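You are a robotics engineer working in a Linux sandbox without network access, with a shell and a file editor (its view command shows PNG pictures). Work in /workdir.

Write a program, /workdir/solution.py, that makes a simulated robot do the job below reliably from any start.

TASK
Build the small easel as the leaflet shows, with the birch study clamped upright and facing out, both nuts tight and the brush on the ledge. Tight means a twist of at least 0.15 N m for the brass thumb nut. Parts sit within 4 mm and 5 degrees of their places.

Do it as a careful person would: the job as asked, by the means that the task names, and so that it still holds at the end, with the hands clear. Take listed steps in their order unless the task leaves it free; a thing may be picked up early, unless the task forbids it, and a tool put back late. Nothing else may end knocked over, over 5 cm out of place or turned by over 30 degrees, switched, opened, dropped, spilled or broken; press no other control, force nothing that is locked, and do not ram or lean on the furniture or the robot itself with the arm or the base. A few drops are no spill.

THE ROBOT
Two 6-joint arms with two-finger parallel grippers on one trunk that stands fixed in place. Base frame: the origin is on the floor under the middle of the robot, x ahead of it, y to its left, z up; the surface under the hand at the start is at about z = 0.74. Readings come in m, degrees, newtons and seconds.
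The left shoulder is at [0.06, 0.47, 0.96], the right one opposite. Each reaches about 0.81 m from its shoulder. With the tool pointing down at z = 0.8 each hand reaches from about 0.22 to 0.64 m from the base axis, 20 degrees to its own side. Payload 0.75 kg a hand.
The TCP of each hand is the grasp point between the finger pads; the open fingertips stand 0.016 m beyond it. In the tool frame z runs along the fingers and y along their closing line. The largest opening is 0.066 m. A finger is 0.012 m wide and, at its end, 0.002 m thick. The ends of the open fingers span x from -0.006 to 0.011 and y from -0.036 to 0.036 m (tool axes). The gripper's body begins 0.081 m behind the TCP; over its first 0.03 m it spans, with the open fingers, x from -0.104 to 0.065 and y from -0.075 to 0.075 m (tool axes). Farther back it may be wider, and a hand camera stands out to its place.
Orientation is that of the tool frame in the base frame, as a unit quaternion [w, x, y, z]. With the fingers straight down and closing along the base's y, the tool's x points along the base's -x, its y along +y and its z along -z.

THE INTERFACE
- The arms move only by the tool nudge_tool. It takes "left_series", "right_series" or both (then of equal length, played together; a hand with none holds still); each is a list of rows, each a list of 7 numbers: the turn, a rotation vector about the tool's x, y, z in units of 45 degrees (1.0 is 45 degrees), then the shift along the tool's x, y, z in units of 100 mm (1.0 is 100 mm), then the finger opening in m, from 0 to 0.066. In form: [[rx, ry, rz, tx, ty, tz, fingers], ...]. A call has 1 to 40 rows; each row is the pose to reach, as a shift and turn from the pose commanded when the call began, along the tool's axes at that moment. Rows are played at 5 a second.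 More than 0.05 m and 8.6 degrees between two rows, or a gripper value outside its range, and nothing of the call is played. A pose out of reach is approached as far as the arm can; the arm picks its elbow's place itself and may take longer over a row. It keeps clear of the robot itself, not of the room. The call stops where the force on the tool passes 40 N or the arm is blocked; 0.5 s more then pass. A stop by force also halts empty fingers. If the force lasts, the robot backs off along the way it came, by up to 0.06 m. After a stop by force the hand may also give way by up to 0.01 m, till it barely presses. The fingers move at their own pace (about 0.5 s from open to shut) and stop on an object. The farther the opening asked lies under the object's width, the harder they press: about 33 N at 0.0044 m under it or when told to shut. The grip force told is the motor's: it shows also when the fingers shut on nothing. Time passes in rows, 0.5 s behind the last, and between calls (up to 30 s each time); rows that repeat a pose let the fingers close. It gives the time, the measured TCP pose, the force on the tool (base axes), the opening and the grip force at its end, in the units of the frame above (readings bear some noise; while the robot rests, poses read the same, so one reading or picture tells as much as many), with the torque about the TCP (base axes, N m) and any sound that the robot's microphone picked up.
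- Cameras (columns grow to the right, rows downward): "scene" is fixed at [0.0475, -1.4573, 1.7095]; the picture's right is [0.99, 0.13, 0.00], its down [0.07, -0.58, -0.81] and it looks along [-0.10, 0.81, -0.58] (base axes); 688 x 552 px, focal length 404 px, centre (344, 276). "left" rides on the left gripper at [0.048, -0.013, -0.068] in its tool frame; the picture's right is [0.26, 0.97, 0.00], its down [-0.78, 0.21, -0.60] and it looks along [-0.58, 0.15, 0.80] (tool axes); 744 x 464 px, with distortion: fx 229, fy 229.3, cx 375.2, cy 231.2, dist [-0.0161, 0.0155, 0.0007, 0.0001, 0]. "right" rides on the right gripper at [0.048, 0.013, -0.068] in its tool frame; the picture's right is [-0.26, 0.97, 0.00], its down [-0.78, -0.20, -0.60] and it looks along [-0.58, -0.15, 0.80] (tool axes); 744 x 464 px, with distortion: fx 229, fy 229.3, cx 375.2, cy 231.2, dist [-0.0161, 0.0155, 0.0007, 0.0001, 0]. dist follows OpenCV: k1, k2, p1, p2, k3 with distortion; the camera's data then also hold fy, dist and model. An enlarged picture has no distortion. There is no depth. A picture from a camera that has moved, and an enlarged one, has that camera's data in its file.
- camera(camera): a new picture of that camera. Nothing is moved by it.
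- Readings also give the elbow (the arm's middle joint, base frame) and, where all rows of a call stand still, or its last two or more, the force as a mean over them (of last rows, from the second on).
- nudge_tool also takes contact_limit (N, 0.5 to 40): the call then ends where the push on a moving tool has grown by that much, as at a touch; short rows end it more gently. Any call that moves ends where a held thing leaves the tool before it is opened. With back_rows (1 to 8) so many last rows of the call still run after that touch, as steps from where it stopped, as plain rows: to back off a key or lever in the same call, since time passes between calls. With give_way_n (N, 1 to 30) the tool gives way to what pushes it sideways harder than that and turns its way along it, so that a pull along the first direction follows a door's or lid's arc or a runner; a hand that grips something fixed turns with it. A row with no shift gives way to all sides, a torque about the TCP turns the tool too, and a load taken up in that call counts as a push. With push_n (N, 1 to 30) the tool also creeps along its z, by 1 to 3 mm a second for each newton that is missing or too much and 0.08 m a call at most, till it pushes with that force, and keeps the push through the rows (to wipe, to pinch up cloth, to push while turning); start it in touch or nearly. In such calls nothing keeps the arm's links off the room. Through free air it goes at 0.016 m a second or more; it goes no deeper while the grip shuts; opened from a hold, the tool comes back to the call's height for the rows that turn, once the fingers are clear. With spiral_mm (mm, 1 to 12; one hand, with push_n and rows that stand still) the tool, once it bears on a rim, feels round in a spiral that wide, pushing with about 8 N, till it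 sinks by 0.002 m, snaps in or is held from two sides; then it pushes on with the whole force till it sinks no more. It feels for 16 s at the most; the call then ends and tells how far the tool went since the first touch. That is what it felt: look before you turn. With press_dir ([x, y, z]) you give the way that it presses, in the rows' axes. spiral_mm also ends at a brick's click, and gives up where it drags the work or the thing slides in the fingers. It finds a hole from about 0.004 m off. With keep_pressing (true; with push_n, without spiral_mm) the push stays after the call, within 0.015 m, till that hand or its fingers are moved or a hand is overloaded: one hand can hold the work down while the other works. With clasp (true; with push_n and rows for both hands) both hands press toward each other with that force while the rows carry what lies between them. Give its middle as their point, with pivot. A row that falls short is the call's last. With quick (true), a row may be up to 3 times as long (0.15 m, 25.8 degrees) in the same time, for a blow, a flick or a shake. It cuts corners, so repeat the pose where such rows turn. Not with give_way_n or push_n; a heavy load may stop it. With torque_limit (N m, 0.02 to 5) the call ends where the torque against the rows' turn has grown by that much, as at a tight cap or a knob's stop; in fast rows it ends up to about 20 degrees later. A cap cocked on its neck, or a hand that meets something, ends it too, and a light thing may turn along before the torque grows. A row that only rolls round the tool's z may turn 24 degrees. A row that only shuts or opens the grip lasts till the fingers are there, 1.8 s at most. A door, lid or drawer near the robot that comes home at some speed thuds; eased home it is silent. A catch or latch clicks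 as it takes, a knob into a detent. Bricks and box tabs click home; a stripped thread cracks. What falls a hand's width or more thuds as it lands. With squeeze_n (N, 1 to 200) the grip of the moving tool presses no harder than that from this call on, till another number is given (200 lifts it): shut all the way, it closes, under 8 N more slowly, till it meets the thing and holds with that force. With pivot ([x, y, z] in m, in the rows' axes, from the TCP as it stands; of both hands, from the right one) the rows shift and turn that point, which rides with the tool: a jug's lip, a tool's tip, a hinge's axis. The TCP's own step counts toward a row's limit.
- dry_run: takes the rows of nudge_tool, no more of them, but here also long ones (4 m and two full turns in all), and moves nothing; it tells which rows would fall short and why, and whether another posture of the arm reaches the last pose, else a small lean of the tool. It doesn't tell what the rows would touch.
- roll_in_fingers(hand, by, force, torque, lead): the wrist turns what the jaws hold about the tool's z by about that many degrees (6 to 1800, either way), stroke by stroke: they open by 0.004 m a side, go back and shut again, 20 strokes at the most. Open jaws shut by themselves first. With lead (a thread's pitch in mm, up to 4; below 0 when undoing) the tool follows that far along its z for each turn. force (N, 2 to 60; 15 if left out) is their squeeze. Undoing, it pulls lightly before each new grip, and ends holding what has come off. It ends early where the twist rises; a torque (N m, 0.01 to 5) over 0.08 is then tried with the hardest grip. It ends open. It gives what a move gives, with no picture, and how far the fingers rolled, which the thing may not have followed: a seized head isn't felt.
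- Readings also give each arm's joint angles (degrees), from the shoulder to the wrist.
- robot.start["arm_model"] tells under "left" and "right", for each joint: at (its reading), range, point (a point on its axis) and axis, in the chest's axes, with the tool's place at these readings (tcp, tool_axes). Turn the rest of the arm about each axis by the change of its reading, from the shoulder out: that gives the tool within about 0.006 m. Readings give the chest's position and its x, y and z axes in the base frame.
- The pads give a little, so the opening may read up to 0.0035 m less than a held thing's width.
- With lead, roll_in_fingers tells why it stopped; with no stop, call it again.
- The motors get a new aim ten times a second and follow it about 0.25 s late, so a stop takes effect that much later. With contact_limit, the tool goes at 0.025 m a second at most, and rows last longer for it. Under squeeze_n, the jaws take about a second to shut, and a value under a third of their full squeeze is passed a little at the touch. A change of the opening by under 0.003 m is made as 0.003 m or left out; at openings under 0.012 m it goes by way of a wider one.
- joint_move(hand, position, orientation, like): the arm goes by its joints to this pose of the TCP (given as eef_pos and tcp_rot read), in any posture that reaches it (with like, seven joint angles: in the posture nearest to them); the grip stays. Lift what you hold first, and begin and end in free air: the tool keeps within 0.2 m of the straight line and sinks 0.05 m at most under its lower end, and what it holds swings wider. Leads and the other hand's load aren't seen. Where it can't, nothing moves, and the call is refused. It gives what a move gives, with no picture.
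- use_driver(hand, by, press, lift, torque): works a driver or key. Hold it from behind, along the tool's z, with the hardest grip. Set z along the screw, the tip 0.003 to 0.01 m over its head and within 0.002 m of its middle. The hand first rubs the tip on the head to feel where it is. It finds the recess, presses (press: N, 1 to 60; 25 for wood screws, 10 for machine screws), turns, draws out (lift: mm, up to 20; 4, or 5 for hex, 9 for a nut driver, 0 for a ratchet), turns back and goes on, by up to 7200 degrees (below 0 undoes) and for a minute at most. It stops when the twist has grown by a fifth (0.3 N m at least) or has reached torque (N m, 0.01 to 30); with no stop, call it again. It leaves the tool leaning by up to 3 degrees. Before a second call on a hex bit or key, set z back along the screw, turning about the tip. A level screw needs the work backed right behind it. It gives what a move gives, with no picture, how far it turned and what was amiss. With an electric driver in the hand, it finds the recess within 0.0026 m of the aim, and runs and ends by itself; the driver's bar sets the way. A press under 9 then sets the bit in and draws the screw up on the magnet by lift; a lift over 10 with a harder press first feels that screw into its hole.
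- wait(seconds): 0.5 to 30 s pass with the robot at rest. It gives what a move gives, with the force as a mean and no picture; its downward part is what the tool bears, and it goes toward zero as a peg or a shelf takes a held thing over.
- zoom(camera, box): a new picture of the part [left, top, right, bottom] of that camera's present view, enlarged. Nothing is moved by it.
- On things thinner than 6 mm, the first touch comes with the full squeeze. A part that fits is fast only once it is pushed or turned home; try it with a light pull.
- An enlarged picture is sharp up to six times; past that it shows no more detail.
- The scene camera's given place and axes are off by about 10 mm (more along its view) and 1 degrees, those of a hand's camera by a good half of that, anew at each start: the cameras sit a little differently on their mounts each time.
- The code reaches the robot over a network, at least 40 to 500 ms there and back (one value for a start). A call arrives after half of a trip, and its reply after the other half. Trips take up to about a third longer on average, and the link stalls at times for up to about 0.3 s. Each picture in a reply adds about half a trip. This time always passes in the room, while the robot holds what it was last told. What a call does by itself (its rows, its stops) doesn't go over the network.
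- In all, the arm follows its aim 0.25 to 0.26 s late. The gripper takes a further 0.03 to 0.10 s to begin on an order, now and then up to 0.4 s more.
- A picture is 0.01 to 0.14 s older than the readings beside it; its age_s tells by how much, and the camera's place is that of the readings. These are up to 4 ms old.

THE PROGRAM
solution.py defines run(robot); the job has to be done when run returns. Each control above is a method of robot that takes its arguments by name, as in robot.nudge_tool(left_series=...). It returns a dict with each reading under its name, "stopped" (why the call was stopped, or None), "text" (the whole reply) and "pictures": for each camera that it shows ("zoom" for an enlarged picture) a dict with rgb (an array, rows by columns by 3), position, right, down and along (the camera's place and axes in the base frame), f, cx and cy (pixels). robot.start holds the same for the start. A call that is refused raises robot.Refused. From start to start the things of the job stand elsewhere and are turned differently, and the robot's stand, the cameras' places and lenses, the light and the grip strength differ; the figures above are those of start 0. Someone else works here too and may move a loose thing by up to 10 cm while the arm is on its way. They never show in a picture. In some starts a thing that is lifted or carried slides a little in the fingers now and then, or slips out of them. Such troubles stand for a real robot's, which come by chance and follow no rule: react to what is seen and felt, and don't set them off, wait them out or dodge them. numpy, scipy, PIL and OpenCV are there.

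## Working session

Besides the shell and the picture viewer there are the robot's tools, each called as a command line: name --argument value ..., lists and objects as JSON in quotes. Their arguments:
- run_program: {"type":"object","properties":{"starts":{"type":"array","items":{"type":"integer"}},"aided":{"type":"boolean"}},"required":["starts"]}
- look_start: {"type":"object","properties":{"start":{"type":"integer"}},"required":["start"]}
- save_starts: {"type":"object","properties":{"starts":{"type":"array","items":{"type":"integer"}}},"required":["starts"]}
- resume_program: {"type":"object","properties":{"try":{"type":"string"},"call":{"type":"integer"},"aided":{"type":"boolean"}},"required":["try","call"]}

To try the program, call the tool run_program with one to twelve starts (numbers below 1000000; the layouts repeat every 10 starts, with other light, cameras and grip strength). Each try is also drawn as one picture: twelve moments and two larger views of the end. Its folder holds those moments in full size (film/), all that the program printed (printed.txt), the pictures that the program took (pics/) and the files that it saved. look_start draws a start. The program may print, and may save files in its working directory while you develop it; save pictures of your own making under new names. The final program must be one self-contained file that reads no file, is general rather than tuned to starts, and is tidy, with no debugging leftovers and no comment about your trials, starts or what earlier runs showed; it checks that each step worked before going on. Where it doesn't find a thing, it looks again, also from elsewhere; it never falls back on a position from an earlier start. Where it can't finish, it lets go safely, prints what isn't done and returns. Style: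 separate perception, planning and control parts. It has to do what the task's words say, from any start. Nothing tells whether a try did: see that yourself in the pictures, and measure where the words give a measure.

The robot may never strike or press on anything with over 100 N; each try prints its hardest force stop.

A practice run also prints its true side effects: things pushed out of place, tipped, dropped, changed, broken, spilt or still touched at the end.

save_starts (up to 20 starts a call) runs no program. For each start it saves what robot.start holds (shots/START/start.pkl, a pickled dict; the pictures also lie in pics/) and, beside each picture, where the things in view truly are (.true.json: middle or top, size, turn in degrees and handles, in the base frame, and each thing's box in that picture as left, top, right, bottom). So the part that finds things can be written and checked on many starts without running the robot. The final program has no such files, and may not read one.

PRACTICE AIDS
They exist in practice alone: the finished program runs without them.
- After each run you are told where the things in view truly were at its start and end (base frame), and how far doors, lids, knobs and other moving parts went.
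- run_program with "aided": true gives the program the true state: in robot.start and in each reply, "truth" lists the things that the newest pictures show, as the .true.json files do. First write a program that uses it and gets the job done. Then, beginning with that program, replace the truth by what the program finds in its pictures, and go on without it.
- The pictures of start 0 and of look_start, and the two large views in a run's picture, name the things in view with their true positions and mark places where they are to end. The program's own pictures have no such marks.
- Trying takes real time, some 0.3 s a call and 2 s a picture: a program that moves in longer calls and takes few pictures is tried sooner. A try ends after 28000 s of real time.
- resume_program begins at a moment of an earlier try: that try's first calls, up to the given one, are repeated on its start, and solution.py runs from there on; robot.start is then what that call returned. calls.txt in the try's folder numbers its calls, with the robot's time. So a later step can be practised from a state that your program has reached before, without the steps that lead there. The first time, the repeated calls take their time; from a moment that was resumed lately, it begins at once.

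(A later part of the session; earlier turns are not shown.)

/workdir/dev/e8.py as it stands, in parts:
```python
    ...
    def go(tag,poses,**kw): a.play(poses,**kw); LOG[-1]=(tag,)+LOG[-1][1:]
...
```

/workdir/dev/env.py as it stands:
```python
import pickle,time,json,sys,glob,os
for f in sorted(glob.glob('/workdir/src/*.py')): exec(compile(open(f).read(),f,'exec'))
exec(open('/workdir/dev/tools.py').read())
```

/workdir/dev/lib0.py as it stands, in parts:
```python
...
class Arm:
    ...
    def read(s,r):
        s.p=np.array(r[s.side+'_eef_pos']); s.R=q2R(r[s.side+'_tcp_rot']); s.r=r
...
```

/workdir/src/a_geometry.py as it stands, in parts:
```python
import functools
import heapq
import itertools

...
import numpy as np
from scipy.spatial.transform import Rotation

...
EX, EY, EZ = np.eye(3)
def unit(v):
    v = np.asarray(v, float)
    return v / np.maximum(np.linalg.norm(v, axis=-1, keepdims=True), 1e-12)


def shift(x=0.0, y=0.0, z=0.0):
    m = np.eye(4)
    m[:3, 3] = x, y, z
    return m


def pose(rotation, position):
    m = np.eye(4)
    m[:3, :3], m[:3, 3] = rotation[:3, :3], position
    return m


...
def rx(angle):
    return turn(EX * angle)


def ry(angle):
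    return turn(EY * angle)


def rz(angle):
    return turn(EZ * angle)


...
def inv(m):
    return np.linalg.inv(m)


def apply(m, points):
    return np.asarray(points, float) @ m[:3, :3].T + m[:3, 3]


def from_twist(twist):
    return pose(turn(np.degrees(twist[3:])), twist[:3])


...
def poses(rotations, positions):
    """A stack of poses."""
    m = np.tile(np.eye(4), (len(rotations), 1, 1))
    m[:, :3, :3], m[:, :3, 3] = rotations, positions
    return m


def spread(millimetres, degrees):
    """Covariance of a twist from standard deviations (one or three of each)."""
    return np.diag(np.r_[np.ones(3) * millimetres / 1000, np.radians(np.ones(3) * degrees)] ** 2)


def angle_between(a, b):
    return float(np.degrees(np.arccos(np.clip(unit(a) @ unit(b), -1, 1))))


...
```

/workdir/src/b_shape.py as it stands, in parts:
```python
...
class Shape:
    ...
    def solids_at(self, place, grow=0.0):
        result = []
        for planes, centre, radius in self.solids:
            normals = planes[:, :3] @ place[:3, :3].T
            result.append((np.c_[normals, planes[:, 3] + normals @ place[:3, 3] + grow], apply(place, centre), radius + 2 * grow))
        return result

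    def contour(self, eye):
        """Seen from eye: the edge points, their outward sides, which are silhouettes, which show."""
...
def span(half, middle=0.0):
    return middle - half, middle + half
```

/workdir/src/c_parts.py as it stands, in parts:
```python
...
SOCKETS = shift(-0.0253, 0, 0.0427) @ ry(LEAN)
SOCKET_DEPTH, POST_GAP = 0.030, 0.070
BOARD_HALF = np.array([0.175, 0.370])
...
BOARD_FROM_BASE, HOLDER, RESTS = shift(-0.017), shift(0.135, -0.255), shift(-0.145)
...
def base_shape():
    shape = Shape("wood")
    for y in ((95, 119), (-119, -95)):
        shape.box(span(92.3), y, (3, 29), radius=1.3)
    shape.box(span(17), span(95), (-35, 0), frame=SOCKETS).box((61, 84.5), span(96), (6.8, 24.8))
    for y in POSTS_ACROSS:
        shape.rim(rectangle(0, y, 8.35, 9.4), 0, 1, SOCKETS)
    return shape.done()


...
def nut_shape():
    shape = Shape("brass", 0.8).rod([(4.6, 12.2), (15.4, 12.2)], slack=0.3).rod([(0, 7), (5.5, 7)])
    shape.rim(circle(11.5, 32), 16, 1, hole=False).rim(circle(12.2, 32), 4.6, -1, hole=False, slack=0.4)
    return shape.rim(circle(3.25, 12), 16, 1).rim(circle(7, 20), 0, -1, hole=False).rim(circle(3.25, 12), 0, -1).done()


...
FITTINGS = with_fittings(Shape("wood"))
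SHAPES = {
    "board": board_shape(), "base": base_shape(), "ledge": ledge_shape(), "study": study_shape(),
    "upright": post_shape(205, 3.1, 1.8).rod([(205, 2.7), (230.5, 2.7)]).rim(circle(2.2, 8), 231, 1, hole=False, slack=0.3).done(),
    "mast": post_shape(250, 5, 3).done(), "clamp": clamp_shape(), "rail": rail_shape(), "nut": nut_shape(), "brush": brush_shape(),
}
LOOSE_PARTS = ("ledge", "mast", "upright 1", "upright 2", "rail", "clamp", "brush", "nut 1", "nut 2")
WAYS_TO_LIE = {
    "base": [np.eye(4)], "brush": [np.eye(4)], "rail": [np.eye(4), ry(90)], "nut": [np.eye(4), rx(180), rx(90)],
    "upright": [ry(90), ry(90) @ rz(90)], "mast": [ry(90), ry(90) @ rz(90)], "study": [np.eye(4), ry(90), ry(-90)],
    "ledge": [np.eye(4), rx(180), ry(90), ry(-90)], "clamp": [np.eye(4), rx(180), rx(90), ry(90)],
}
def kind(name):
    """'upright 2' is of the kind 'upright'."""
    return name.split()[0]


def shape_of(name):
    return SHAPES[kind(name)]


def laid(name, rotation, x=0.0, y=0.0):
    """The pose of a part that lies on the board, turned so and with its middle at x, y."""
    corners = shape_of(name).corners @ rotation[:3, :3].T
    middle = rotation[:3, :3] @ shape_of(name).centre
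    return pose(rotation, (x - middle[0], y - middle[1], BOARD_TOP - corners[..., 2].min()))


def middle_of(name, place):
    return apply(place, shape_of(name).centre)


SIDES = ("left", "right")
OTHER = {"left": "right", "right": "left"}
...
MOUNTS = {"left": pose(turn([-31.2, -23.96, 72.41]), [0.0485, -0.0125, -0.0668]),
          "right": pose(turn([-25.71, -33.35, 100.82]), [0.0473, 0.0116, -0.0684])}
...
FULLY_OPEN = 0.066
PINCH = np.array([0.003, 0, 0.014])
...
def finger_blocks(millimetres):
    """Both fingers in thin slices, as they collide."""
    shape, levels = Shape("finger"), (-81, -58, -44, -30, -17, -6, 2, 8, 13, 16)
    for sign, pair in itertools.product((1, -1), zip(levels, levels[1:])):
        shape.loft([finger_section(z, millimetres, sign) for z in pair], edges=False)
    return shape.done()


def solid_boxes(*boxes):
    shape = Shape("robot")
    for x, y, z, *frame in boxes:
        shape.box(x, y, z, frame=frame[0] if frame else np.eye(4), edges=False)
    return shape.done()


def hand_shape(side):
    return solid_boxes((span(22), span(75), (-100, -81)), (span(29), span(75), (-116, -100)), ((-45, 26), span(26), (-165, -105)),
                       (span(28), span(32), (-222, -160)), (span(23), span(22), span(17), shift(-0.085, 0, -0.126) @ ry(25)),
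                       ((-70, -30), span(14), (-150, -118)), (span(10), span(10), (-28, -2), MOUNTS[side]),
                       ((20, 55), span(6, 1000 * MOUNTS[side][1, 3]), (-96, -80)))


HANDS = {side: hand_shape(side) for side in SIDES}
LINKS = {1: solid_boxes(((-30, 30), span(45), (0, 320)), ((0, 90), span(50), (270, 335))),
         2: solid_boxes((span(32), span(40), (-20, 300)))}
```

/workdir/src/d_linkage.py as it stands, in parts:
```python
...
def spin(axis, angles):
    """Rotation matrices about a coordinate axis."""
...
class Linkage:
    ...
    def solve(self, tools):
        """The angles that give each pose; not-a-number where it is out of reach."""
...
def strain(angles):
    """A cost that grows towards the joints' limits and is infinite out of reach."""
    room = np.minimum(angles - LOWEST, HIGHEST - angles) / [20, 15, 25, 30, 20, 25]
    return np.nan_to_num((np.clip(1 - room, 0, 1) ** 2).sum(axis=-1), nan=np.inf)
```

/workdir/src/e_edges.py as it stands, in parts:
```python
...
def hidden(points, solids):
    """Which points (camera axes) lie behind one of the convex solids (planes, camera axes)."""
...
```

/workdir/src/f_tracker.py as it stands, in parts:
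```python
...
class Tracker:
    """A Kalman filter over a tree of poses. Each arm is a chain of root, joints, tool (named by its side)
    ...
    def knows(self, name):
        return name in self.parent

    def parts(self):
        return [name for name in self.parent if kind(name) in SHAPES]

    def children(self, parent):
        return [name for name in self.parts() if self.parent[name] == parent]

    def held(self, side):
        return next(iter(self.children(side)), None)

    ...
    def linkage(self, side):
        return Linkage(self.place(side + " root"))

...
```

```bash
cd /workdir && python - <<'E'
s=open('src/c_parts.py').read()
s=s.replace('''    for y in ((95, 119), (-119, -95)):
        shape.box(span(92.3), y, (3, 29), radius=1.3)
''','''    for y in (107, -107):
        shape.box(span(92.3), span(12, y), (3, 29), radius=1.3).box(span(80), span(4, y), (0, 3), edges=False)
''')
s=s.replace('''.rod([(0, 7), (5.5, 7)])
''','''.rod([(0, 7), (5.5, 7)])
    shape.rod([(15, 10), (16, 10)], edges=False)
''')
open('src/c_parts.py','w').write(s)
E
cat > src/i_space.py <<'E'
# ============================================================================
# PLANNING 1: keeping clear of things. A body is a shape with its pose.
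# ============================================================================

PATH_GAP, WORK_GAP, FAR = 0.014, 0.0015, 0.045
LEVERS = np.array([0.6, 0.6, 0.45, 0.2, 0.25, 0.15]) * np.pi / 180
ROBOT_AND_TABLE = solid_boxes(
    ((-400, 200), span(620), (-260, -120)), ((-100, 50), span(80), (-120, 1100)), ((200, 1500), span(1500), (-320, -220)),
    *(((-40, 150), span(90, y), (-120, -75)) for y in (470, -470)))
BEYOND_BOARD = solid_boxes(
    ((230, 600), span(900), (-11, 110)), ((280, 600), span(900), (100, 300)),
    *((span(250), span(300, y), (-11, 55)) for y in (730, -730)))


def separation(frames, halves, other_frames, other_halves):
    """For pairs of boxes a lower bound of their distance; below zero where they overlap."""
    back = np.swapaxes(frames[..., :3, :3], -1, -2)
    turned = back @ other_frames[..., :3, :3]
    offset = (back @ (other_frames[..., :3, 3:] - frames[..., :3, 3:]))
    size, mine, theirs = np.abs(turned), halves[..., :, None], other_halves[..., None, :]
    own_faces = np.abs(offset) - mine - (size * theirs).sum(axis=-1, keepdims=True)
    other_faces = np.abs((turned * offset).sum(axis=-2, keepdims=True)) - theirs - (size * mine).sum(axis=-2, keepdims=True)
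    a, b = [1, 2, 0], [2, 0, 1]
    edges = np.abs(offset[..., b, :] * turned[..., a, :] - offset[..., a, :] * turned[..., b, :])
    edges -= mine[..., a, :] * size[..., b, :] + mine[..., b, :] * size[..., a, :]
    edges -= theirs[..., a] * size[..., b] + theirs[..., b] * size[..., a]
    edges = np.where(size < 0.999, edges / np.sqrt(np.maximum(1 - size ** 2, 1e-4)), -1)
    return np.maximum.reduce([part.max(axis=(-1, -2)) for part in (own_faces, other_faces, edges)])


class Obstacles:
    """The blocks of some bodies that stand still."""

    def __init__(self, bodies):
        self.frames = np.concatenate([place @ shape.frames for shape, place in bodies])
        self.halves = np.concatenate([shape.halves for shape, _ in bodies])
        self.low, self.high = self.bounds(self.frames, self.halves)

    @staticmethod
    def bounds(frames, halves):
        extent = (np.abs(frames[..., :3, :3]) * halves[..., None, :]).sum(axis=-1)
        return frames[..., :3, 3] - extent, frames[..., :3, 3] + extent

    def gaps(self, frames, halves, far=FAR):
        """For each row of moving blocks, the least distance to an obstacle, up to far."""
        low, high = self.bounds(frames, halves)
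        low, high, result = low - far, high + far, np.full(len(frames), far)
        row, fixed = np.nonzero(np.all((low.min(axis=1)[:, None] < self.high) & (high.max(axis=1)[:, None] > self.low), axis=-1))
        pair, block = np.nonzero(np.all((low[row] < self.high[fixed, None]) & (high[row] > self.low[fixed, None]), axis=-1))
        row, fixed = row[pair], fixed[pair]
        np.minimum.at(result, row, separation(frames[row, block], halves[block], self.frames[fixed], self.halves[fixed]))
        return result

    def gaps_of(self, shape, places, far=FAR):
        return self.gaps(places[:, None] @ shape.frames, shape.halves, far)

    def hand_gaps(self, side, tools, openings, far=FAR):
        """The least distance of a hand for each of its poses."""
        hand, fingers = HANDS[side], finger_blocks(0)
        slid = np.tile(fingers.frames, (len(tools), 1, 1, 1))
        slid[..., 1, 3] += np.sign(fingers.frames[:, 1, 3]) * np.reshape(openings, (-1, 1)) / 2
        frames = np.concatenate([tools[:, None] @ hand.frames, tools[:, None] @ slid], axis=1)
        return self.gaps(frames, np.vstack([hand.halves + 0.003, fingers.halves]), far)


def arm_bodies(linkage, side, angles, opening):
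    frames = linkage.frames(angles)
    return [(LINKS[1], frames[1]), (LINKS[2], frames[2]), (HANDS[side], frames[6]), (finger_blocks(round(1000 * opening)), frames[6])]


class Space:
    """The room that one arm has among some bodies. Its load is a shape with its pose in the tool's axes."""

    def __init__(self, linkage, side, bodies, load=None):
        self.linkage, self.side, self.load, self.obstacles = linkage, side, load, Obstacles(bodies)

    def gaps(self, angles, openings, far=FAR):
        """The least distance of the arm and its load for each posture."""
        openings, result = np.broadcast_to(openings, len(angles)), [np.zeros(0)]
        for start in range(0, len(angles), 200):
            frames, around = self.linkage.frames(angles[start:start + 200]), self.obstacles
            links = np.concatenate([frames[:, k, None] @ shape.frames for k, shape in LINKS.items()], axis=1)
            sizes = np.vstack([shape.halves for shape in LINKS.values()])
            gaps = [around.hand_gaps(self.side, frames[:, 6], openings[start:start + 200], far), around.gaps(links, sizes + 0.008, far)]
            outer, outer_sizes = HANDS[self.side].frames[-1:], HANDS[self.side].halves[-1:]
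            if self.load:
                shape, place = self.load
                gaps.append(around.gaps_of(shape, frames[:, 6] @ place, far))
                outer, outer_sizes = np.vstack([outer, place @ shape.frames]), np.vstack([outer_sizes, shape.halves + 0.012])
            own = separation((frames[:, 6, None] @ outer)[:, :, None], outer_sizes[:, None], links[:, None], sizes[None])
            result.append(np.minimum.reduce(gaps + [own.min(axis=(1, 2)) + 0.008]))
        return np.concatenate(result)

    def cost_along(self, lines, openings, most=3000):
        """The cost of moving the tool along each line of poses: infinite where it cannot."""
        angles = self.linkage.solve(lines)
        cost = strain(angles).max(axis=1)
        cost[np.nan_to_num(np.abs(np.diff(angles, axis=1))).max(axis=(1, 2)) > 25] = np.inf
        cost[np.argsort(cost)[most:]] = np.inf
        least, openings = np.full(len(lines), 0.01), np.broadcast_to(openings, len(lines))
        for k in range(lines.shape[1]):
            alive = np.flatnonzero(np.isfinite(cost) & (least > WORK_GAP))
            least[alive] = np.minimum(least[alive], self.gaps(angles[alive, k], openings[alive], 0.01))
        return np.where(least > WORK_GAP, cost + 0.002 / np.maximum(least, WORK_GAP) - 0.2, np.inf)

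    def route(self, start, goal, opening):
        """Closely spaced postures from start to goal with their gaps, or None."""
        ends = np.array([start, goal])
        end_gaps = self.gaps(ends, opening)

        def leg(a, b):
            path = np.linspace(a, b, 2 + int(np.abs(b - a) @ LEVERS / 0.014))
            needed = (end_gaps - 0.001 + 0.12 * (np.abs(path[:, None] - ends) @ LEVERS)).min(axis=1)
            gaps = self.gaps(path, opening)
            return (path, gaps) if np.all(gaps > np.minimum(needed, PATH_GAP)) else None

        legs, rng = [leg(start, goal)], np.random.default_rng(0)
        for width in (0.6, 1, 1.5, 2.2):
            if all(legs):
                break
            nodes = start + (goal - start) * np.clip(rng.uniform(-0.4, 1.4, (200, 1)), 0, 1)
            nodes += rng.normal((0, -8, 0, 0, 0, 0), (10, 12, 14, 20, 18, 20), (200, 6)) * width * rng.uniform(0.2, 1, (200, 1))
            nodes = np.clip(nodes, LOWEST, HIGHEST)
            legs = self.search(np.vstack([ends, nodes[self.gaps(nodes, opening) > PATH_GAP + 0.006]]), leg)
        return tuple(np.concatenate(part) for part in zip(*legs)) if all(legs) else None

    @staticmethod
    def search(nodes, leg):
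        """The shortest chain of free legs from the first node to the second."""
        lengths = np.linalg.norm((nodes[:, None] - nodes) * LEVERS, axis=-1)
        lengths, tried = lengths + 0.3 * lengths ** 2 + 0.02, {}
        while len(tried) < 120:
            before, chain = dijkstra(lengths, indices=1, return_predecessors=True)[1], [0]
            while chain[-1] > 1 or len(chain) == 1:
                chain.append(before[chain[-1]])
            if chain[-1] < 0:
                break
            pairs = list(zip(chain, chain[1:]))
            for a, b in pairs:
                if (a, b) not in tried:
                    tried[a, b] = leg(nodes[a], nodes[b])
                if not tried[a, b]:
                    lengths[a, b] = lengths[b, a] = 0
                    break
            else:
                return [tried[pair] for pair in pairs]
        return [None]


E
python - <<'E'
s=open('/workdir/src/a_geometry.py').read()
s=s.replace("import heapq\n","").replace("from scipy.spatial","from scipy.sparse.csgraph import dijkstra\nfrom scipy.spatial").replace("import functools\n","import collections\nimport functools\n")
open('/workdir/src/a_geometry.py','w').write(s)
s=open('/workdir/src/c_parts.py').read()
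a=s.index('def hand_shape'); b=s.index('HANDS =')
s=s[:a]+'''def hand_shape(side):
    """The last block is the one that can meet the arm's own forearm."""
    return solid_boxes((span(22), span(75), (-100, -81)), (span(29), span(75), (-116, -100)), ((-45, 26), span(26), (-165, -105)),
                       (span(28), span(32), (-222, -160)), (span(10), span(10), (-28, -2), MOUNTS[side]),
                       ((20, 55), span(6, 1000 * MOUNTS[side][1, 3]), (-96, -80)), ((-70, -30), span(14), (-150, -118)),
                       (span(23), span(22), span(17), shift(-0.085, 0, -0.126) @ ry(25)))


'''+s[b:]
open('/workdir/src/c_parts.py','w').write(s)
E
cat > src/j_grasps.py <<'E'
# ============================================================================
# PLANNING 2: where each part goes, and the ways to hold it
# ============================================================================

# seats: poses in the sockets' axes. rise: the height over its seat at which the part first meets the easel.
# drop: the height at which it is let go. alike: turns that leave it the same. mass: in kilograms.
Fitting = collections.namedtuple("Fitting", "seats rise drop alike mass")
HALF_TURNS = [np.eye(4), rz(180)]
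FITTINGS_OF = {
    "upright": Fitting([shift(0, y, -SOCKET_DEPTH) for y in (POST_GAP, -POST_GAP)], SOCKET_DEPTH, 0, HALF_TURNS, 0.04),
    "ledge": Fitting([np.eye(4)], 0.201, 0, [np.eye(4)], 0.11),
    "mast": Fitting([shift(z=-SOCKET_DEPTH)], SOCKET_DEPTH + 0.0135, 0, HALF_TURNS, 0.05),
    "study": Fitting([shift(-0.0148, 0, 0.0135)], 0.007, 0, [np.eye(4)], 0.1),
    "clamp": Fitting([shift(z=0.1385)], 0.0815, 0, HALF_TURNS, 0.035),
    "rail": Fitting([shift(z=0.175)], 0.045, 0, HALF_TURNS, 0.045),
    "nut": Fitting([shift(0, y, 0.189) for y in (POST_GAP, -POST_GAP)], 0.012, 0, [rz(a) for a in range(0, 360, 15)], 0.05),
    "brush": Fitting([shift(-0.0322, 0, 0.0189)], 0.008, 0.007, [ry(a) for a in range(0, 360, 15)], 0.01),
}
STAND_OFF, LIFT, HOVER = 0.05, 0.05, 0.03


class Grasps:
    """Poses of the tool in a part's axes, the part's width between the fingers, and a cost for each."""

    def __init__(self, poses, widths, costs):
        self.poses, self.widths, self.costs = np.array(poses), np.array(widths), np.array(costs)
        self.openings = np.minimum(self.widths + 0.013, FULLY_OPEN)

    def __len__(self):
        return len(self.poses)

    def __getitem__(self, index):
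        index = np.atleast_1d(index)
        return Grasps(self.poses[index], self.widths[index], self.costs[index])

    def best(self, costs, count):
        """The cheapest, at these further costs."""
        total = self.costs + costs
        order = np.argsort(total, kind="stable")[:min(count, np.isfinite(total).sum())]
        return Grasps(self.poses[order], self.widths[order], total[order])


def pinches(closing, width, points, step=15, cost=0.0, skews=(0,), pinch=PINCH):
    """Grasps from all round a closing line, either way up. Width and points are in millimetres."""
    across = unit(np.cross(closing, EX if abs(closing[2]) > 0.9 else EZ))
    first = pose(np.c_[across, closing, np.cross(across, closing)], (0, 0, 0))
    return [(shift(*np.array(point) / 1000) @ first @ ry(angle) @ rx(slant) @ flip @ shift(*-pinch), width / 1000, cost + (slant / 9) ** 2)
            for point in points for angle in np.arange(0, 360, step) for slant in skews for flip in HALF_TURNS]


def grasp_table(part):
    if part in ("upright", "mast"):
        points = [(0, 0, z) for z in range(45, 200 if part == "upright" else 240, 20)]
        return pinches(EX, 16, points) + pinches(EY, 18, points)
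    if part == "ledge":
        return (pinches(EX, 58, [(-13.85, y, 7.5) for y in (0, 35, -35, 70, -70, 90, -90, 96, -96)], 7.5)
                + pinches(EZ, 20.5, [(-30, 0, 10.25)], cost=1) + pinches(EZ, 13.5, [(6, 35, 6.75), (6, -35, 6.75)], cost=1))
    if part == "study":
        points = [(0, y, z) for y in (-83.5, 83.5) for z in (63, 90, 113)] + [(0, y, 110) for y in (-35, 0, 35)]
        return pinches(EX, 12, points, 10, skews=(0, 6, -6, 12, -12))
    if part == "clamp":
        return pinches(EY, 50, [(0, 0, 9)], 7.5) + pinches(EX, 56, [(0, 0, 9)], 7.5, cost=0.3)
    if part == "rail":
        return (pinches(EX, 30, [(0, y, 7.5) for y in (0, 25, -25, 50, -50, 78, -78)], 10)
                + pinches(EZ, 14, [(0, 35, 7), (0, -35, 7)], cost=1))
    if part == "nut":
        return [grasp for a in range(0, 180, 15) for grasp in pinches(rz(a)[:3, 0], 24.2, [(0, 0, 8)], pinch=PINCH * EZ)]
    if part == "brush":
        return [grasp for a in range(0, 180, 15) for grasp in pinches(ry(a)[:3, 0], 10.6, [(0, 0, 0)])]
    return pinches(EY, 24, [(x, -107, 17) for x in range(-78, 50, 12)], 10)


@functools.lru_cache(maxsize=None)
def grasps_of(part):
    """The grasps in which the open hand clears the part. Their cost is the twist of its weight on the fingers."""
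    grasps, itself = Grasps(*zip(*grasp_table(part))), Obstacles([(SHAPES[part], np.eye(4))])
    gaps = [itself.hand_gaps(side, grasps.poses @ shift(z=-back), grasps.openings, 0.003) for side, back in zip(SIDES, (0, 0.025))]
    levers = apply_each(inv(grasps.poses), SHAPES[part].centre) - PINCH
    twist = np.hypot(levers[:, 0], levers[:, 2]) * 9.8 * (FITTINGS_OF[part].mass if part in FITTINGS_OF else 0.6)
    return grasps.best(np.where(np.min(gaps, axis=0) > 0.001, twist / 0.06, np.inf), len(grasps))


def coaxial(grasps):
    """Which grasps hold a nut straight from above, so that the tool's roll turns it."""
    return (grasps.poses[:, 2, 2] < -np.cos(np.radians(8))) & (np.linalg.norm(grasps.poses[:, :2, 3], axis=1) < 0.004)


def lines_of(places, grasps, lift):
    """For each place and grasp the tool's poses: from the top of the lift down to the grasp, and back from it."""
    tools = places[None, :, None] @ grasps.poses[:, None, None]
    count = 1 + int(np.ceil(np.linalg.norm(lift) / 0.025))
    raised = np.array([shift(*lift * share) for share in np.linspace(1, 0, count)]) @ tools
    backed = tools @ np.array([shift(z=-STAND_OFF * share) for share in (0.5, 1)])
    return np.concatenate([raised, backed], axis=2)


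E
python - <<'E'
s=open('/workdir/src/a_geometry.py').read()
s=s.replace('''def apply(m, points):
    return np.asarray(points, float) @ m[:3, :3].T + m[:3, 3]
''','''def apply(m, points):
    return np.asarray(points, float) @ m[:3, :3].T + m[:3, 3]


def apply_each(stack, point):
    return stack[..., :3, :3] @ point + stack[..., :3, 3]
''')
open('/workdir/src/a_geometry.py','w').write(s)
E
cat > src/k_planner.py <<'E'
# ============================================================================
# PLANNING 3: the next step that brings a part nearer to its seat, and where to watch from
# ============================================================================

# action: "seat", "hand over" or "lay". place: the part's pose at the end of it. grasp: that of the other hand.
Step = collections.namedtuple("Step", "action cost place grasp")
RESTING = {"left": shift(0.3, 0.43, 1.06) @ ry(180), "right": shift(0.3, -0.43, 1.06) @ ry(180)}


class Planner:
    def __init__(self, tracker):
        self.tracker, self.rng = tracker, np.random.default_rng(0)

    def scenery(self, without=()):
        """The bodies of the room and of all parts that no hand holds."""
        tracker = self.tracker
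        bodies = [(ROBOT_AND_TABLE, tracker.place("trunk"))]
        if tracker.knows("board"):
            bodies.append((BEYOND_BOARD, tracker.place("board")))
        free = [name for name in tracker.parts() if name not in without and tracker.parent[name] not in SIDES]
        return bodies + [(shape_of(name), tracker.place(name)) for name in free]

    def arm(self, side, angles=None):
        """The bodies of an arm and of what it holds."""
        tracker = self.tracker
        bodies = arm_bodies(tracker.linkage(side), side, tracker.angles(side) if angles is None else angles, tracker.opening[side])
        return bodies + [(shape_of(name), bodies[-1][1] @ tracker.local[name]) for name in tracker.children(side)]

    def space(self, side, bodies):
        """The room for an arm with what it holds."""
        name = self.tracker.held(side)
        return Space(self.tracker.linkage(side), side, bodies, name and (shape_of(name), self.tracker.local[name]))

    def route(self, side, goal):
        space = self.space(side, self.scenery() + self.arm(OTHER[side]))
        return space.route(self.tracker.angles(side), goal, self.tracker.opening[side])

    def costs(self, side, name, grasps, places, lift=EZ * LIFT):
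        """For each grasp and place, the cost of taking the part from there or of setting it down."""
        if not len(grasps) or not len(places):
            return np.full((len(grasps), max(1, len(places))), np.inf)
        lines = lines_of(np.array(places), grasps, lift)
        space = Space(self.tracker.linkage(side), side, self.scenery((name,)))
        cost = space.cost_along(lines.reshape(-1, *lines.shape[2:]), np.repeat(grasps.openings, len(places)))
        return cost.reshape(len(grasps), len(places))

    # ---- seats

    def easel(self):
        return self.tracker.place("base") @ SOCKETS

    def seats(self, name):
        """The poses in the room, all alike, of the first seat for this kind of part that is still free."""
        tracker, fitting = self.tracker, FITTINGS_OF[kind(name)]
        taken = [tracker.place(other)[:3, 3] for other in tracker.children("base") if kind(other) == kind(name) and other != name]
        seats = [self.easel() @ seat for seat in fitting.seats]
        seat = next(seat for seat in seats if all(np.linalg.norm(seat[:3, 3] - spot) > 0.03 for spot in taken))
        return seat @ np.array(fitting.alike)

    def seating_costs(self, side, name, grasps):
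        fitting, up = FITTINGS_OF[kind(name)], self.easel()[:3, 2]
        places = shift(*up * fitting.drop) @ self.seats(name)
        usable = coaxial(grasps) if kind(name) == "nut" else np.ones(len(grasps), bool)
        costs = np.full((len(grasps), len(places)), np.inf)
        costs[usable] = self.costs(side, name, grasps[usable], places, up * (fitting.rise + HOVER))
        return costs

    def final_grasps(self, name):
        """For each arm the best grasps in which it can seat the part."""
        grasps = grasps_of(kind(name))
        return {side: grasps.best(self.seating_costs(side, name, grasps).min(axis=1), 400) for side in SIDES}

    # ---- steps with a part in the hand: each gives, for the best of some grasps, its index and the Step

    def seat(self, side, name, grasps, finals):
        costs = self.seating_costs(side, name, grasps) + grasps.costs[:, None]
        index, seat = np.unravel_index(costs.argmin(), costs.shape)
        return index, Step("seat", costs[index, seat], self.seats(name)[seat], None)

    def hand_over(self, side, name, grasps, finals):
        best = 0, Step("hand over", np.inf, None, None)
        for index in range(min(len(grasps), 24)):
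            if grasps.costs[index] < best[1].cost - 0.5 and (index < 8 or best[1].place is None):
                step = self.meeting(side, name, grasps[index], finals[OTHER[side]])
                best = min(best, (index, step), key=lambda entry: entry[1].cost)
        return best

    def meeting(self, side, name, grasp, wanted):
        """A pose in the air at which the other hand can take the part in one of the wanted grasps."""
        tracker, other, none = self.tracker, OTHER[side], Step("hand over", np.inf, None, None)
        if not len(wanted):
            return none
        backs = np.array([shift(z=-back) for back in (0, STAND_OFF / 2, STAND_OFF)])
        giving = grasp.poses[0] @ backs
        giver = Obstacles([(shape, tool) for tool in giving for shape in (HANDS[side], finger_blocks(round(1000 * grasp.openings[0])))])
        gaps = np.min([giver.hand_gaps(other, wanted.poses @ back, wanted.openings, 0.012) for back in backs], axis=0)
        wanted = wanted.best(np.where(gaps > 0.005, 0.004 / np.maximum(gaps, 0.005), np.inf), 24)
        if not len(wanted):
            return none
        turns = Rotation.random(2500, random_state=self.rng).as_matrix()
        middles = self.rng.uniform((0.28, -0.16, 0.93), (0.52, 0.16, 1.18), (len(turns), 3))
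        places = poses(turns, middles - turns @ shape_of(name).centre)
        own = tracker.linkage(side).solve(places[:, None] @ giving)
        free = np.isfinite(own).all(axis=(1, 2))
        places, own = places[free], own[free]
        theirs = tracker.linkage(other).solve(places[:, None, None] @ wanted.poses[:, None] @ backs)
        costs = wanted.costs + strain(theirs).max(axis=2) + strain(own).max(axis=1)[:, None]
        costs += np.nan_to_num(self.way(other, theirs[:, :, 0]) + self.way(side, own[:, :1]))
        scenery = self.scenery((name,))
        for flat in np.argsort(costs, axis=None)[:60]:
            at, index = np.unravel_index(flat, costs.shape)
            if not np.isfinite(costs[at, index]):
                break
            arms = {side: (own[at], grasp.openings[0]), other: (theirs[at, index], wanted.openings[index])}
            gaps = [Obstacles(scenery).gaps_of(shape_of(name), places[at:at + 1])[0] - 0.02]
            for arm, (angles, opening) in arms.items():
                facing = arm_bodies(tracker.linkage(OTHER[arm]), OTHER[arm], arms[OTHER[arm]][0][0], arms[OTHER[arm]][1])
                load = shape_of(name), inv(grasp.poses[0] if arm == side else wanted.poses[index])
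                gaps.append(Space(tracker.linkage(arm), arm, facing).gaps(angles, opening).min() - 0.004)
                gaps.append(Space(tracker.linkage(arm), arm, scenery, load).gaps(angles, opening).min() - PATH_GAP)
            if min(gaps) > 0:
                return Step("hand over", grasp.costs[0] + costs[at, index], places[at], wanted[index])
        return none

    def way(self, side, angles):
        """A small cost for the way that an arm has to go."""
        return 0.3 * np.abs(angles - self.tracker.angles(side)) @ LEVERS

    def spots(self, name, way, count=1500):
        """Free poses on the board at which the part could be laid."""
        board, shape = self.tracker.place("board"), shape_of(name)
        points = apply(board, np.c_[self.rng.uniform(-BOARD_HALF, BOARD_HALF, (count, 2)), np.zeros(count)])
        yaws = poses(spin(2, self.rng.uniform(0, 360, count)), points * [1, 1, 0])
        places = yaws @ laid(name, way)
        corners = np.einsum("nij,cj->nci", (inv(board) @ places)[:, :2], np.c_[shape.corners.reshape(-1, 3), np.ones(8 * len(shape.corners))])
        places = places[np.all(np.abs(corners) < BOARD_HALF - 0.012, axis=(1, 2))]
        others = [body for body in self.scenery((name, "board")) if body[0] is not ROBOT_AND_TABLE] + [(FITTINGS, board)]
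        return places[Obstacles(others).gaps_of(shape, places, 0.025) > 0.018]

    def lay_for(self, side, name, grasps, takers, spots):
        """Laying the part on one of some spots, from which an arm can take it in one of its grasps (takers)."""
        later = np.full(len(spots), np.inf)
        for arm, wanted in takers.items():
            if len(wanted):
                later = np.minimum(later, (self.costs(arm, name, wanted, spots) + wanted.costs[:, None]).min(axis=0))
        good = np.argsort(later)[:min(120, np.isfinite(later).sum())]
        if not len(good):
            return 0, Step("lay", np.inf, None, None)
        grasps = grasps[np.arange(min(len(grasps), 80))]
        alike = np.array(FITTINGS_OF[kind(name)].alike if len(grasps) == 1 else [np.eye(4)])
        places = (spots[good, None] @ alike).reshape(-1, 4, 4)
        costs = self.costs(side, name, grasps, places) + grasps.costs[:, None] + np.repeat(later[good], len(alike))
        index, spot = np.unravel_index(costs.argmin(), costs.shape)
        return index, Step("lay", costs[index, spot], places[spot], None)

    def lay(self, side, name, grasps, finals):
        takers = {arm: wanted[self.spread_out(wanted, 24)] for arm, wanted in finals.items()}
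        return self.lay_for(side, name, grasps, takers, self.spots(name, WAYS_TO_LIE[kind(name)][0])[:400])

    def spread_out(self, grasps, count):
        return self.rng.permutation(min(len(grasps), 4 * count))[:count]

    def lay_aside(self, side, name, grasps, finals, allowed=None):
        """Laying the part the usual way up where the other arm, or failing that this one, gets at it easily."""
        spots = self.spots(name, WAYS_TO_LIE[kind(name)][0])
        spots = (spots if allowed is None else spots[allowed(spots)])[:200]
        every = grasps_of(kind(name))
        from_above = every[(laid(name, WAYS_TO_LIE[kind(name)][0]) @ every.poses)[:, 2, 2] < -0.6]
        sample = from_above[self.spread_out(from_above, 60)]
        takers = {OTHER[side]: sample, side: Grasps(sample.poses, sample.widths, sample.costs + 3)}
        return self.lay_for(side, name, grasps, takers, spots)

    def hand_back(self, side, name, grasps, finals):
        """Handing the part over in any grasp, for a fresh start."""
        every = grasps_of(kind(name))
        return self.hand_over(side, name, grasps, {OTHER[side]: every.best(self.rng.uniform(0, 2, len(every)), 400)})

    def choose(self, name, options, steps=None):
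        """The simplest kind of step that is open to some arm in one of its grasps (options), at the least cost."""
        finals, best = self.final_grasps(name), None
        for extra, step_with in enumerate(steps or (self.seat, self.hand_over, self.lay, self.lay_aside, self.hand_back)):
            if best and (best[0] < extra + 1.5 or extra > 2):
                break
            for side, grasps in options.items():
                if len(grasps):
                    index, step = step_with(side, name, grasps, finals)
                    if np.isfinite(step.cost) and (best is None or step.cost + extra < best[0]):
                        best = step.cost + extra, side, grasps[index], step
        return best and best[1:]

    def first_step(self, name, steps=None):
        """The arm and the grasp that should take up a part, with the Step to follow; or None."""
        grasps, place = grasps_of(kind(name)), self.tracker.place(name)
        return self.choose(name, {side: grasps.best(self.costs(side, name, grasps, [place])[:, 0], 400) for side in SIDES}, steps)

    def next_step(self, name, steps=None):
        """The same for a part that is held."""
        side = self.tracker.parent[name]
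        grasp = Grasps([inv(self.tracker.local[name])], [self.tracker.opening[side]], [0.0])
        return self.choose(name, {side: grasp}, steps)

    # ---- views

    def viewpoints(self, side, focus, distances, elevations, bodies, count=1500):
        """Free postures in which the camera has the focus in its open upper half, with their costs and cameras."""
        rng, mount = self.rng, self.tracker.local[side + " camera"]
        around = spin(2, rng.uniform(0, 360, count)) @ spin(1, 90 + rng.uniform(*elevations, count))
        turns = around @ spin(2, rng.uniform(0, 360, count)) @ spin(0, rng.uniform(-33, -20, count))
        cameras = poses(turns, focus - around[:, :, 2] * rng.uniform(*distances, (count, 1)))
        angles = self.tracker.linkage(side).solve(cameras @ inv(mount))
        costs = strain(angles) + np.nan_to_num(self.way(side, angles))
        order = np.argsort(costs)[:min(250, np.isfinite(costs).sum())]
        order = order[self.space(side, bodies).gaps(angles[order], self.tracker.opening[side]) > PATH_GAP + 0.006]
        return angles[order], costs[order], cameras[order]

    def view(self, side, focus, subjects, distances=(0.12, 0.32), elevations=(5, 80), busy=(), used=()):
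        """Postures, the best first, from which a camera sees the edges of some bodies (subjects) near the focus.
        They keep clear of the busy bodies, and differ from the camera positions already used."""
        bodies = self.scenery() + self.arm(OTHER[side])
        angles, costs, cameras = self.viewpoints(side, focus, distances, elevations, bodies + list(busy))
        solids = [solid for shape, place in bodies[2:] for solid in shape.solids_at(place)]
        for k, eye in enumerate(cameras[:70, :3, 3]):
            costs[k] += 6 * np.linalg.norm(eye - focus) + sum(max(0, 2 - angle_between(eye - focus, old - focus) / 25) for old in used)
            moved = [(np.c_[planes[:, :3], planes[:, 3] - planes[:, :3] @ eye], centre - eye, radius) for planes, centre, radius in solids]
            for shape, place in subjects:
                points, _, _, seen = shape.contour(apply(inv(place), eye))
                points = apply(place, points)
                near = np.argsort(np.linalg.norm(points - focus, axis=1))[:400:4]
                shown = seen[near] & ~hidden(points[near] - eye, moved)
                costs[k] -= 1.5 * np.log(shown.mean() + 0.02)
        return angles[np.argsort(costs[:70])]


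E
cat > dev/mock.py <<'E'
BASES={0:(.507,-.12),1:(.457,-.07),2:(.507,-.07),3:(.507,-.02),4:(.507,-.02),5:(.457,-.12),6:(.557,-.02),7:(.457,-.07),8:(.507,-.02),9:(.457,-.07)}
def things(n):
    T={}
    for f in glob.glob(f'/workdir/shots/{n}/pics/*.true.json'):
        for t in json.load(open(f))['things']: T[(t['name'],tuple(np.round(t['centre'][:2],2)))]=t
    return list(T.values())
def world(n):
    T=Tracker([0,0,.96]); b=BASES[n]; cov=spread(.1,.1)
    T.add('base','room',shift(*b,.751),cov); T.add('board','room',shift(*b,.751)@BOARD_FROM_BASE,cov); T.add('study','room',T.place('board')@HOLDER,cov)
    T.add('brush','room',T.place('board')@RESTS@shift(z=.014),cov); c={'upright':0,'nut':0}
    for t in sorted(things(n),key=lambda t:t['centre'][1]):
        k={'easel upright':'upright','easel mast':'mast','easel ledge':'ledge','easel clamp block':'clamp','easel head rail':'rail','brass thumb nut':'nut'}.get(t['name'])
        if not k: continue
        name=k
        if k in c: c[k]+=1; name=f'{k} {c[k]}'
        P=laid(name,rz(t['yaw']+90)@WAYS_TO_LIE[k][0],*t['centre'][:2])
        if k=='nut' and t['tilt']>20: P=pose(ry(t['tilt']),t['centre'])@shift(z=-.008)
        T.add(name,'room',P,cov)
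    for s in SIDES: T.moved(s,T.linkage(s).solve(RESTING[s]))
    return T
def describe(T,side,tool): 
    z=tool[:3,2]; return 'az %.0f pitch %.0f q %s'%(np.degrees(np.arctan2(z[1],z[0])),np.degrees(np.arcsin(-z[2])),np.round(T.linkage(side).solve(tool)).astype(int))
def pretend(T,P,name,steps=None,verbose=True,once=False):
    t=time.time(); r=P.first_step(name,steps)
    for k in range(6):
        if not r: print('   ',name,'NO PLAN'); break
        side,g,step=r
        if T.parent[name]=='room':
            tool=T.place(name)@g.poses[0]; print(f'  {name}: {side} picks at',apply(g.poses[0],PINCH)*1e3,describe(T,side,tool))
            T.moved(side,T.linkage(side).solve(shift(z=.05)@tool)); T.add(name,side,inv(g.poses[0]),spread(.1,.1)); T.opening[side]=g.widths[0]
        print(f'      {step.action} cost {step.cost:.1f}',describe(T,side,step.place@g.poses[0]),middle_of(name,step.place).round(3),'%.1fs'%(time.time()-t)); t=time.time()
        goal=T.linkage(side).solve((shift(*P.easel()[:3,2]*(FITTINGS_OF[kind(name)].rise+HOVER)) if step.action=='seat' else shift(z=.05*(step.action=='lay')))@step.place@g.poses[0])
        if P.route(side,goal) is None: print('      NO ROUTE')
        T.moved(side,T.linkage(side).solve(RESTING[side])); T.opening[side]=.066
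        if step.action=='hand over':
            o=OTHER[side]; T.moved(o,T.linkage(o).solve(step.place@step.grasp.poses[0])); T.add(name,o,inv(step.grasp.poses[0]),spread(.1,.1)); T.opening[o]=step.grasp.widths[0]
            print('         to',apply(step.grasp.poses[0],PINCH)*1e3); r=P.next_step(name)
        elif step.action=='lay':
            T.add(name,'room',step.place,spread(.1,.1))
            if once: return
            r=P.first_step(name)
        else: T.add(name,'base',inv(T.place('base'))@step.place,spread(.1,.1)); return
    T.add(name,'base',inv(T.place('base'))@P.seats(name)[0],spread(.1,.1))
E
cat > dev/t21.py <<'E'
exec(open('dev/env.py').read()); exec(open('dev/mock.py').read()); np.set_printoptions(precision=3)
for n in map(int,sys.argv[1]):
    T=world(n); P=Planner(T); print('layout',n,BASES[n],[k for k in LOOSE_PARTS if not T.knows(k)])
    for name in ('upright 1','upright 2','ledge','mast','study','clamp','rail','brush'):
        if T.knows(name): pretend(T,P,name)
E
python dev/t21.py 06 2>&1 | cut -c1-170
```

```text
layout 0 (0.507, -0.12) []
  upright 1: left picks at [  0.   0. 105.] az -2 pitch 90 q [-46  61  45   0  74 136]
      seat cost 1.4 az 0 pitch 11 q [-67  64  51  90  64  67] [ 0.498 -0.05   0.877] 0.1s
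  upright 2: left picks at [ 0.  0. 85.] az 2 pitch 90 q [-42  50  66   0  64 -44]
      hand over cost 1.5 az -54 pitch 36 q [-58 -14 104   6  36   7] [0.316 0.07  1.158] 0.9s
         to [  0.   0. 125.]
      seat cost 0.0 az 108 pitch 58 q [ 20  36  74  33  73 -78] [ 0.498 -0.19   0.877] 0.1s
  ledge: right picks at [-13.85   0.     7.5 ] az -179 pitch 90 q [ 19  33 101   0  46  18]
      hand over cost 3.8 az 75 pitch 43 q [ 66  28  58  10  48 -27] [0.302 0.126 1.069] 0.3s
      NO ROUTE
         to [-13.85  70.     7.5 ]
      seat cost 1.1 az -94 pitch 22 q [-37  60  65 -89  51 106] [ 0.47  -0.12   0.806] 1.9s
  mast: left picks at [  0.   0. 105.] az 1 pitch 90 q [-39  42  82   0  56 140]
      hand over cost 1.5 az -111 pitch 21 q [-31  -1 104 -71  76 -90] [0.288 0.097 1.142] 0.9s
         to [  0.   0. 125.]
      seat cost 0.0 az -0 pitch 71 q [ 43  35  70 -15  61  49] [ 0.5   -0.12   0.887] 0.1s
  study: right picks at [  0.  -83.5 113. ] az 84 pitch 20 q [ -19   62   48   67   94 -116]
      seat cost 3.8 az 88 pitch 21 q [   9   29  101   81   68 -117] [ 0.482 -0.12   0.871] 0.7s
  clamp: right picks at [0. 0. 9.] az 23 pitch 45 q [  -5   33  116  118   22 -140]
      seat cost 0.6 az -0 pitch 56 q [ 46  28  78 -30  54  60] [ 0.509 -0.12   0.936] 0.0s
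  rail: left picks at [0.  0.  7.5] az -1 pitch 80 q [-35  36  96   9  40 -40]
      hand over cost 1.6 az -55 pitch 37 q [-56  -3  96   2  33  52] [0.351 0.044 1.113] 0.5s
         to [  0.  -25.    7.5]
      seat cost 0.0 az 94 pitch 20 q [  15   34   82   76   72 -100] [ 0.516 -0.12   0.972] 0.0s
  brush: right picks at [0. 0. 0.] az -90 pitch 90 q [ 51  35  96   0  50 141]
      lay cost 1.3 az 79 pitch 90 q [ 58  62  44   0  75 -21] [0.366 0.02  0.756] 1.4s
  brush: left picks at [0. 0. 0.] az 79 pitch 90 q [-56  52  63   0  65  45]
      lay cost 1.7 az 91 pitch 90 q [-54  49  68   0  62  35] [0.371 0.04  0.756] 1.3s
  brush: left picks at [0. 0. 0.] az 91 pitch 90 q [-54  49  68   0  62  35]
      lay cost 1.8 az 76 pitch 90 q [-55  45  76   0  58  50] [0.354 0.054 0.756] 1.2s
  brush: left picks at [0. 0. 0.] az 76 pitch 90 q [-55  45  76   0  58  50]
      lay cost 1.6 az -93 pitch 90 q [ -57   51   65    0   64 -144] [0.355 0.016 0.756] 1.2s
  brush: left picks at [0. 0. 0.] az -93 pitch 90 q [ -57   51   65    0   64 -144]
      lay cost 1.7 az 91 pitch 90 q [-55  49  69   0  62  34] [0.365 0.036 0.756] 1.3s
  brush: left picks at [0. 0. 0.] az 91 pitch 90 q [ -55   48   71    0   61 -145]
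      lay cost 1.7 az -69 pitch 90 q [-56  53  61   0  66  12] [0.363 0.016 0.756] 1.3s
layout 6 (0.557, -0.02) []
  upright 1: left picks at [  0.   0. 105.] az -2 pitch 90 q [-35  53  60   0  67 147]
      seat cost 0.3 az 0 pitch 11 q [-57  52  78 104  58  49] [0.548 0.05  0.877] 0.1s
  upright 2: left picks at [  0.   0. 105.] az 2 pitch 90 q [-29  50  67   0  63 -31]
      hand over cost 1.5 az -109 pitch -17 q [ -37   16  106 -113   84   -9] [0.316 0.037 1.131] 0.9s
         to [  0.   0. 145.]
      seat cost 0.0 az -0 pitch 41 q [ 49  37  75 -54  45  81] [ 0.548 -0.09   0.877] 0.0s
  ledge: right picks at [-13.85 -96.     7.5 ] az -22 pitch 38 q [ 57  42 108 -77  53 -38]
      seat cost 3.1 az 98 pitch 37 q [21 51 74 63 61 80] [ 0.52  -0.02   0.806] 0.2s
  mast: left picks at [  0.   0. 125.] az -179 pitch 75 q [-22  55  58  -6  81 -22]
      seat cost 0.5 az 0 pitch 26 q [-59  58  49  70  55 -93] [ 0.55  -0.02   0.887] 0.1s
  study: right picks at [  0.  -83.5 113. ] az 76 pitch 29 q [  -7   59   48   63   76 -109]
      seat cost 4.3 az 82 pitch 31 q [ 22  36  80  69  52 -95] [ 0.532 -0.02   0.871] 0.5s
      NO ROUTE
  clamp: right picks at [0. 0. 9.] az -105 pitch 83 q [ 17  29 107  -9  49 -52]
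      hand over cost 3.0 az 81 pitch 30 q [51 12 87 48 35 10] [0.347 0.04  1.087] 0.1s
         to [0. 0. 9.]
      seat cost 1.4 az -90 pitch -0 q [ -29   62   50 -102   63  -76] [ 0.559 -0.02   0.936] 0.0s
  rail: left picks at [0.  0.  7.5] az 177 pitch 90 q [-14  48  71   0  61 -11]
      hand over cost 1.6 az -127 pitch 41 q [-34   6  93 -49  86 -89] [0.284 0.123 1.065] 0.4s
         to [  0.  -25.    7.5]
      seat cost 0.0 az 90 pitch 0 q [  23   52   61   99   69 -104] [ 0.566 -0.02   0.972] 0.0s
  brush: right picks at [0. 0. 0.] az -90 pitch 90 q [ 53  54  57   0  69 143]
      lay cost 3.9 az 155 pitch 90 q [  21   48   71    0   61 -134] [ 0.554 -0.281  0.756] 1.5s
  brush: right picks at [0. 0. 0.] az 155 pitch 90 q [21 49 69  0 62 46]
      lay cost 4.2 az -86 pitch 90 q [ 36  35  97   0  48 -59] [ 0.419 -0.212  0.756] 1.8s
  brush: right picks at [0. 0. 0.] az -86 pitch 90 q [ 36  35  97   0  48 -59]
      lay cost 4.2 az -63 pitch 90 q [ 24  48  71   0  61 -93] [ 0.542 -0.256  0.756] 1.0s
  brush: right picks at [0. 0. 0.] az -63 pitch 90 q [ 24  48  71   0  61 -93]
      lay cost 4.2 az -117 pitch 90 q [ 25  47  74   0  59 -39] [ 0.529 -0.254  0.756] 1.0s
  brush: right picks at [0. 0. 0.] az -117 pitch 90 q [ 25  47  74   0  59 -39]
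      lay cost 4.2 az 136 pitch 90 q [31 41 84  0 54 75] [ 0.475 -0.215  0.756] 0.9s
  brush: right picks at [0. 0. 0.] az 136 pitch 75 q [  26   45   79   16   62 -119]
      lay cost 3.4 az 98 pitch 75 q [ 50  64  39  12  67 -52] [0.43  0.031 0.756] 0.9s
```

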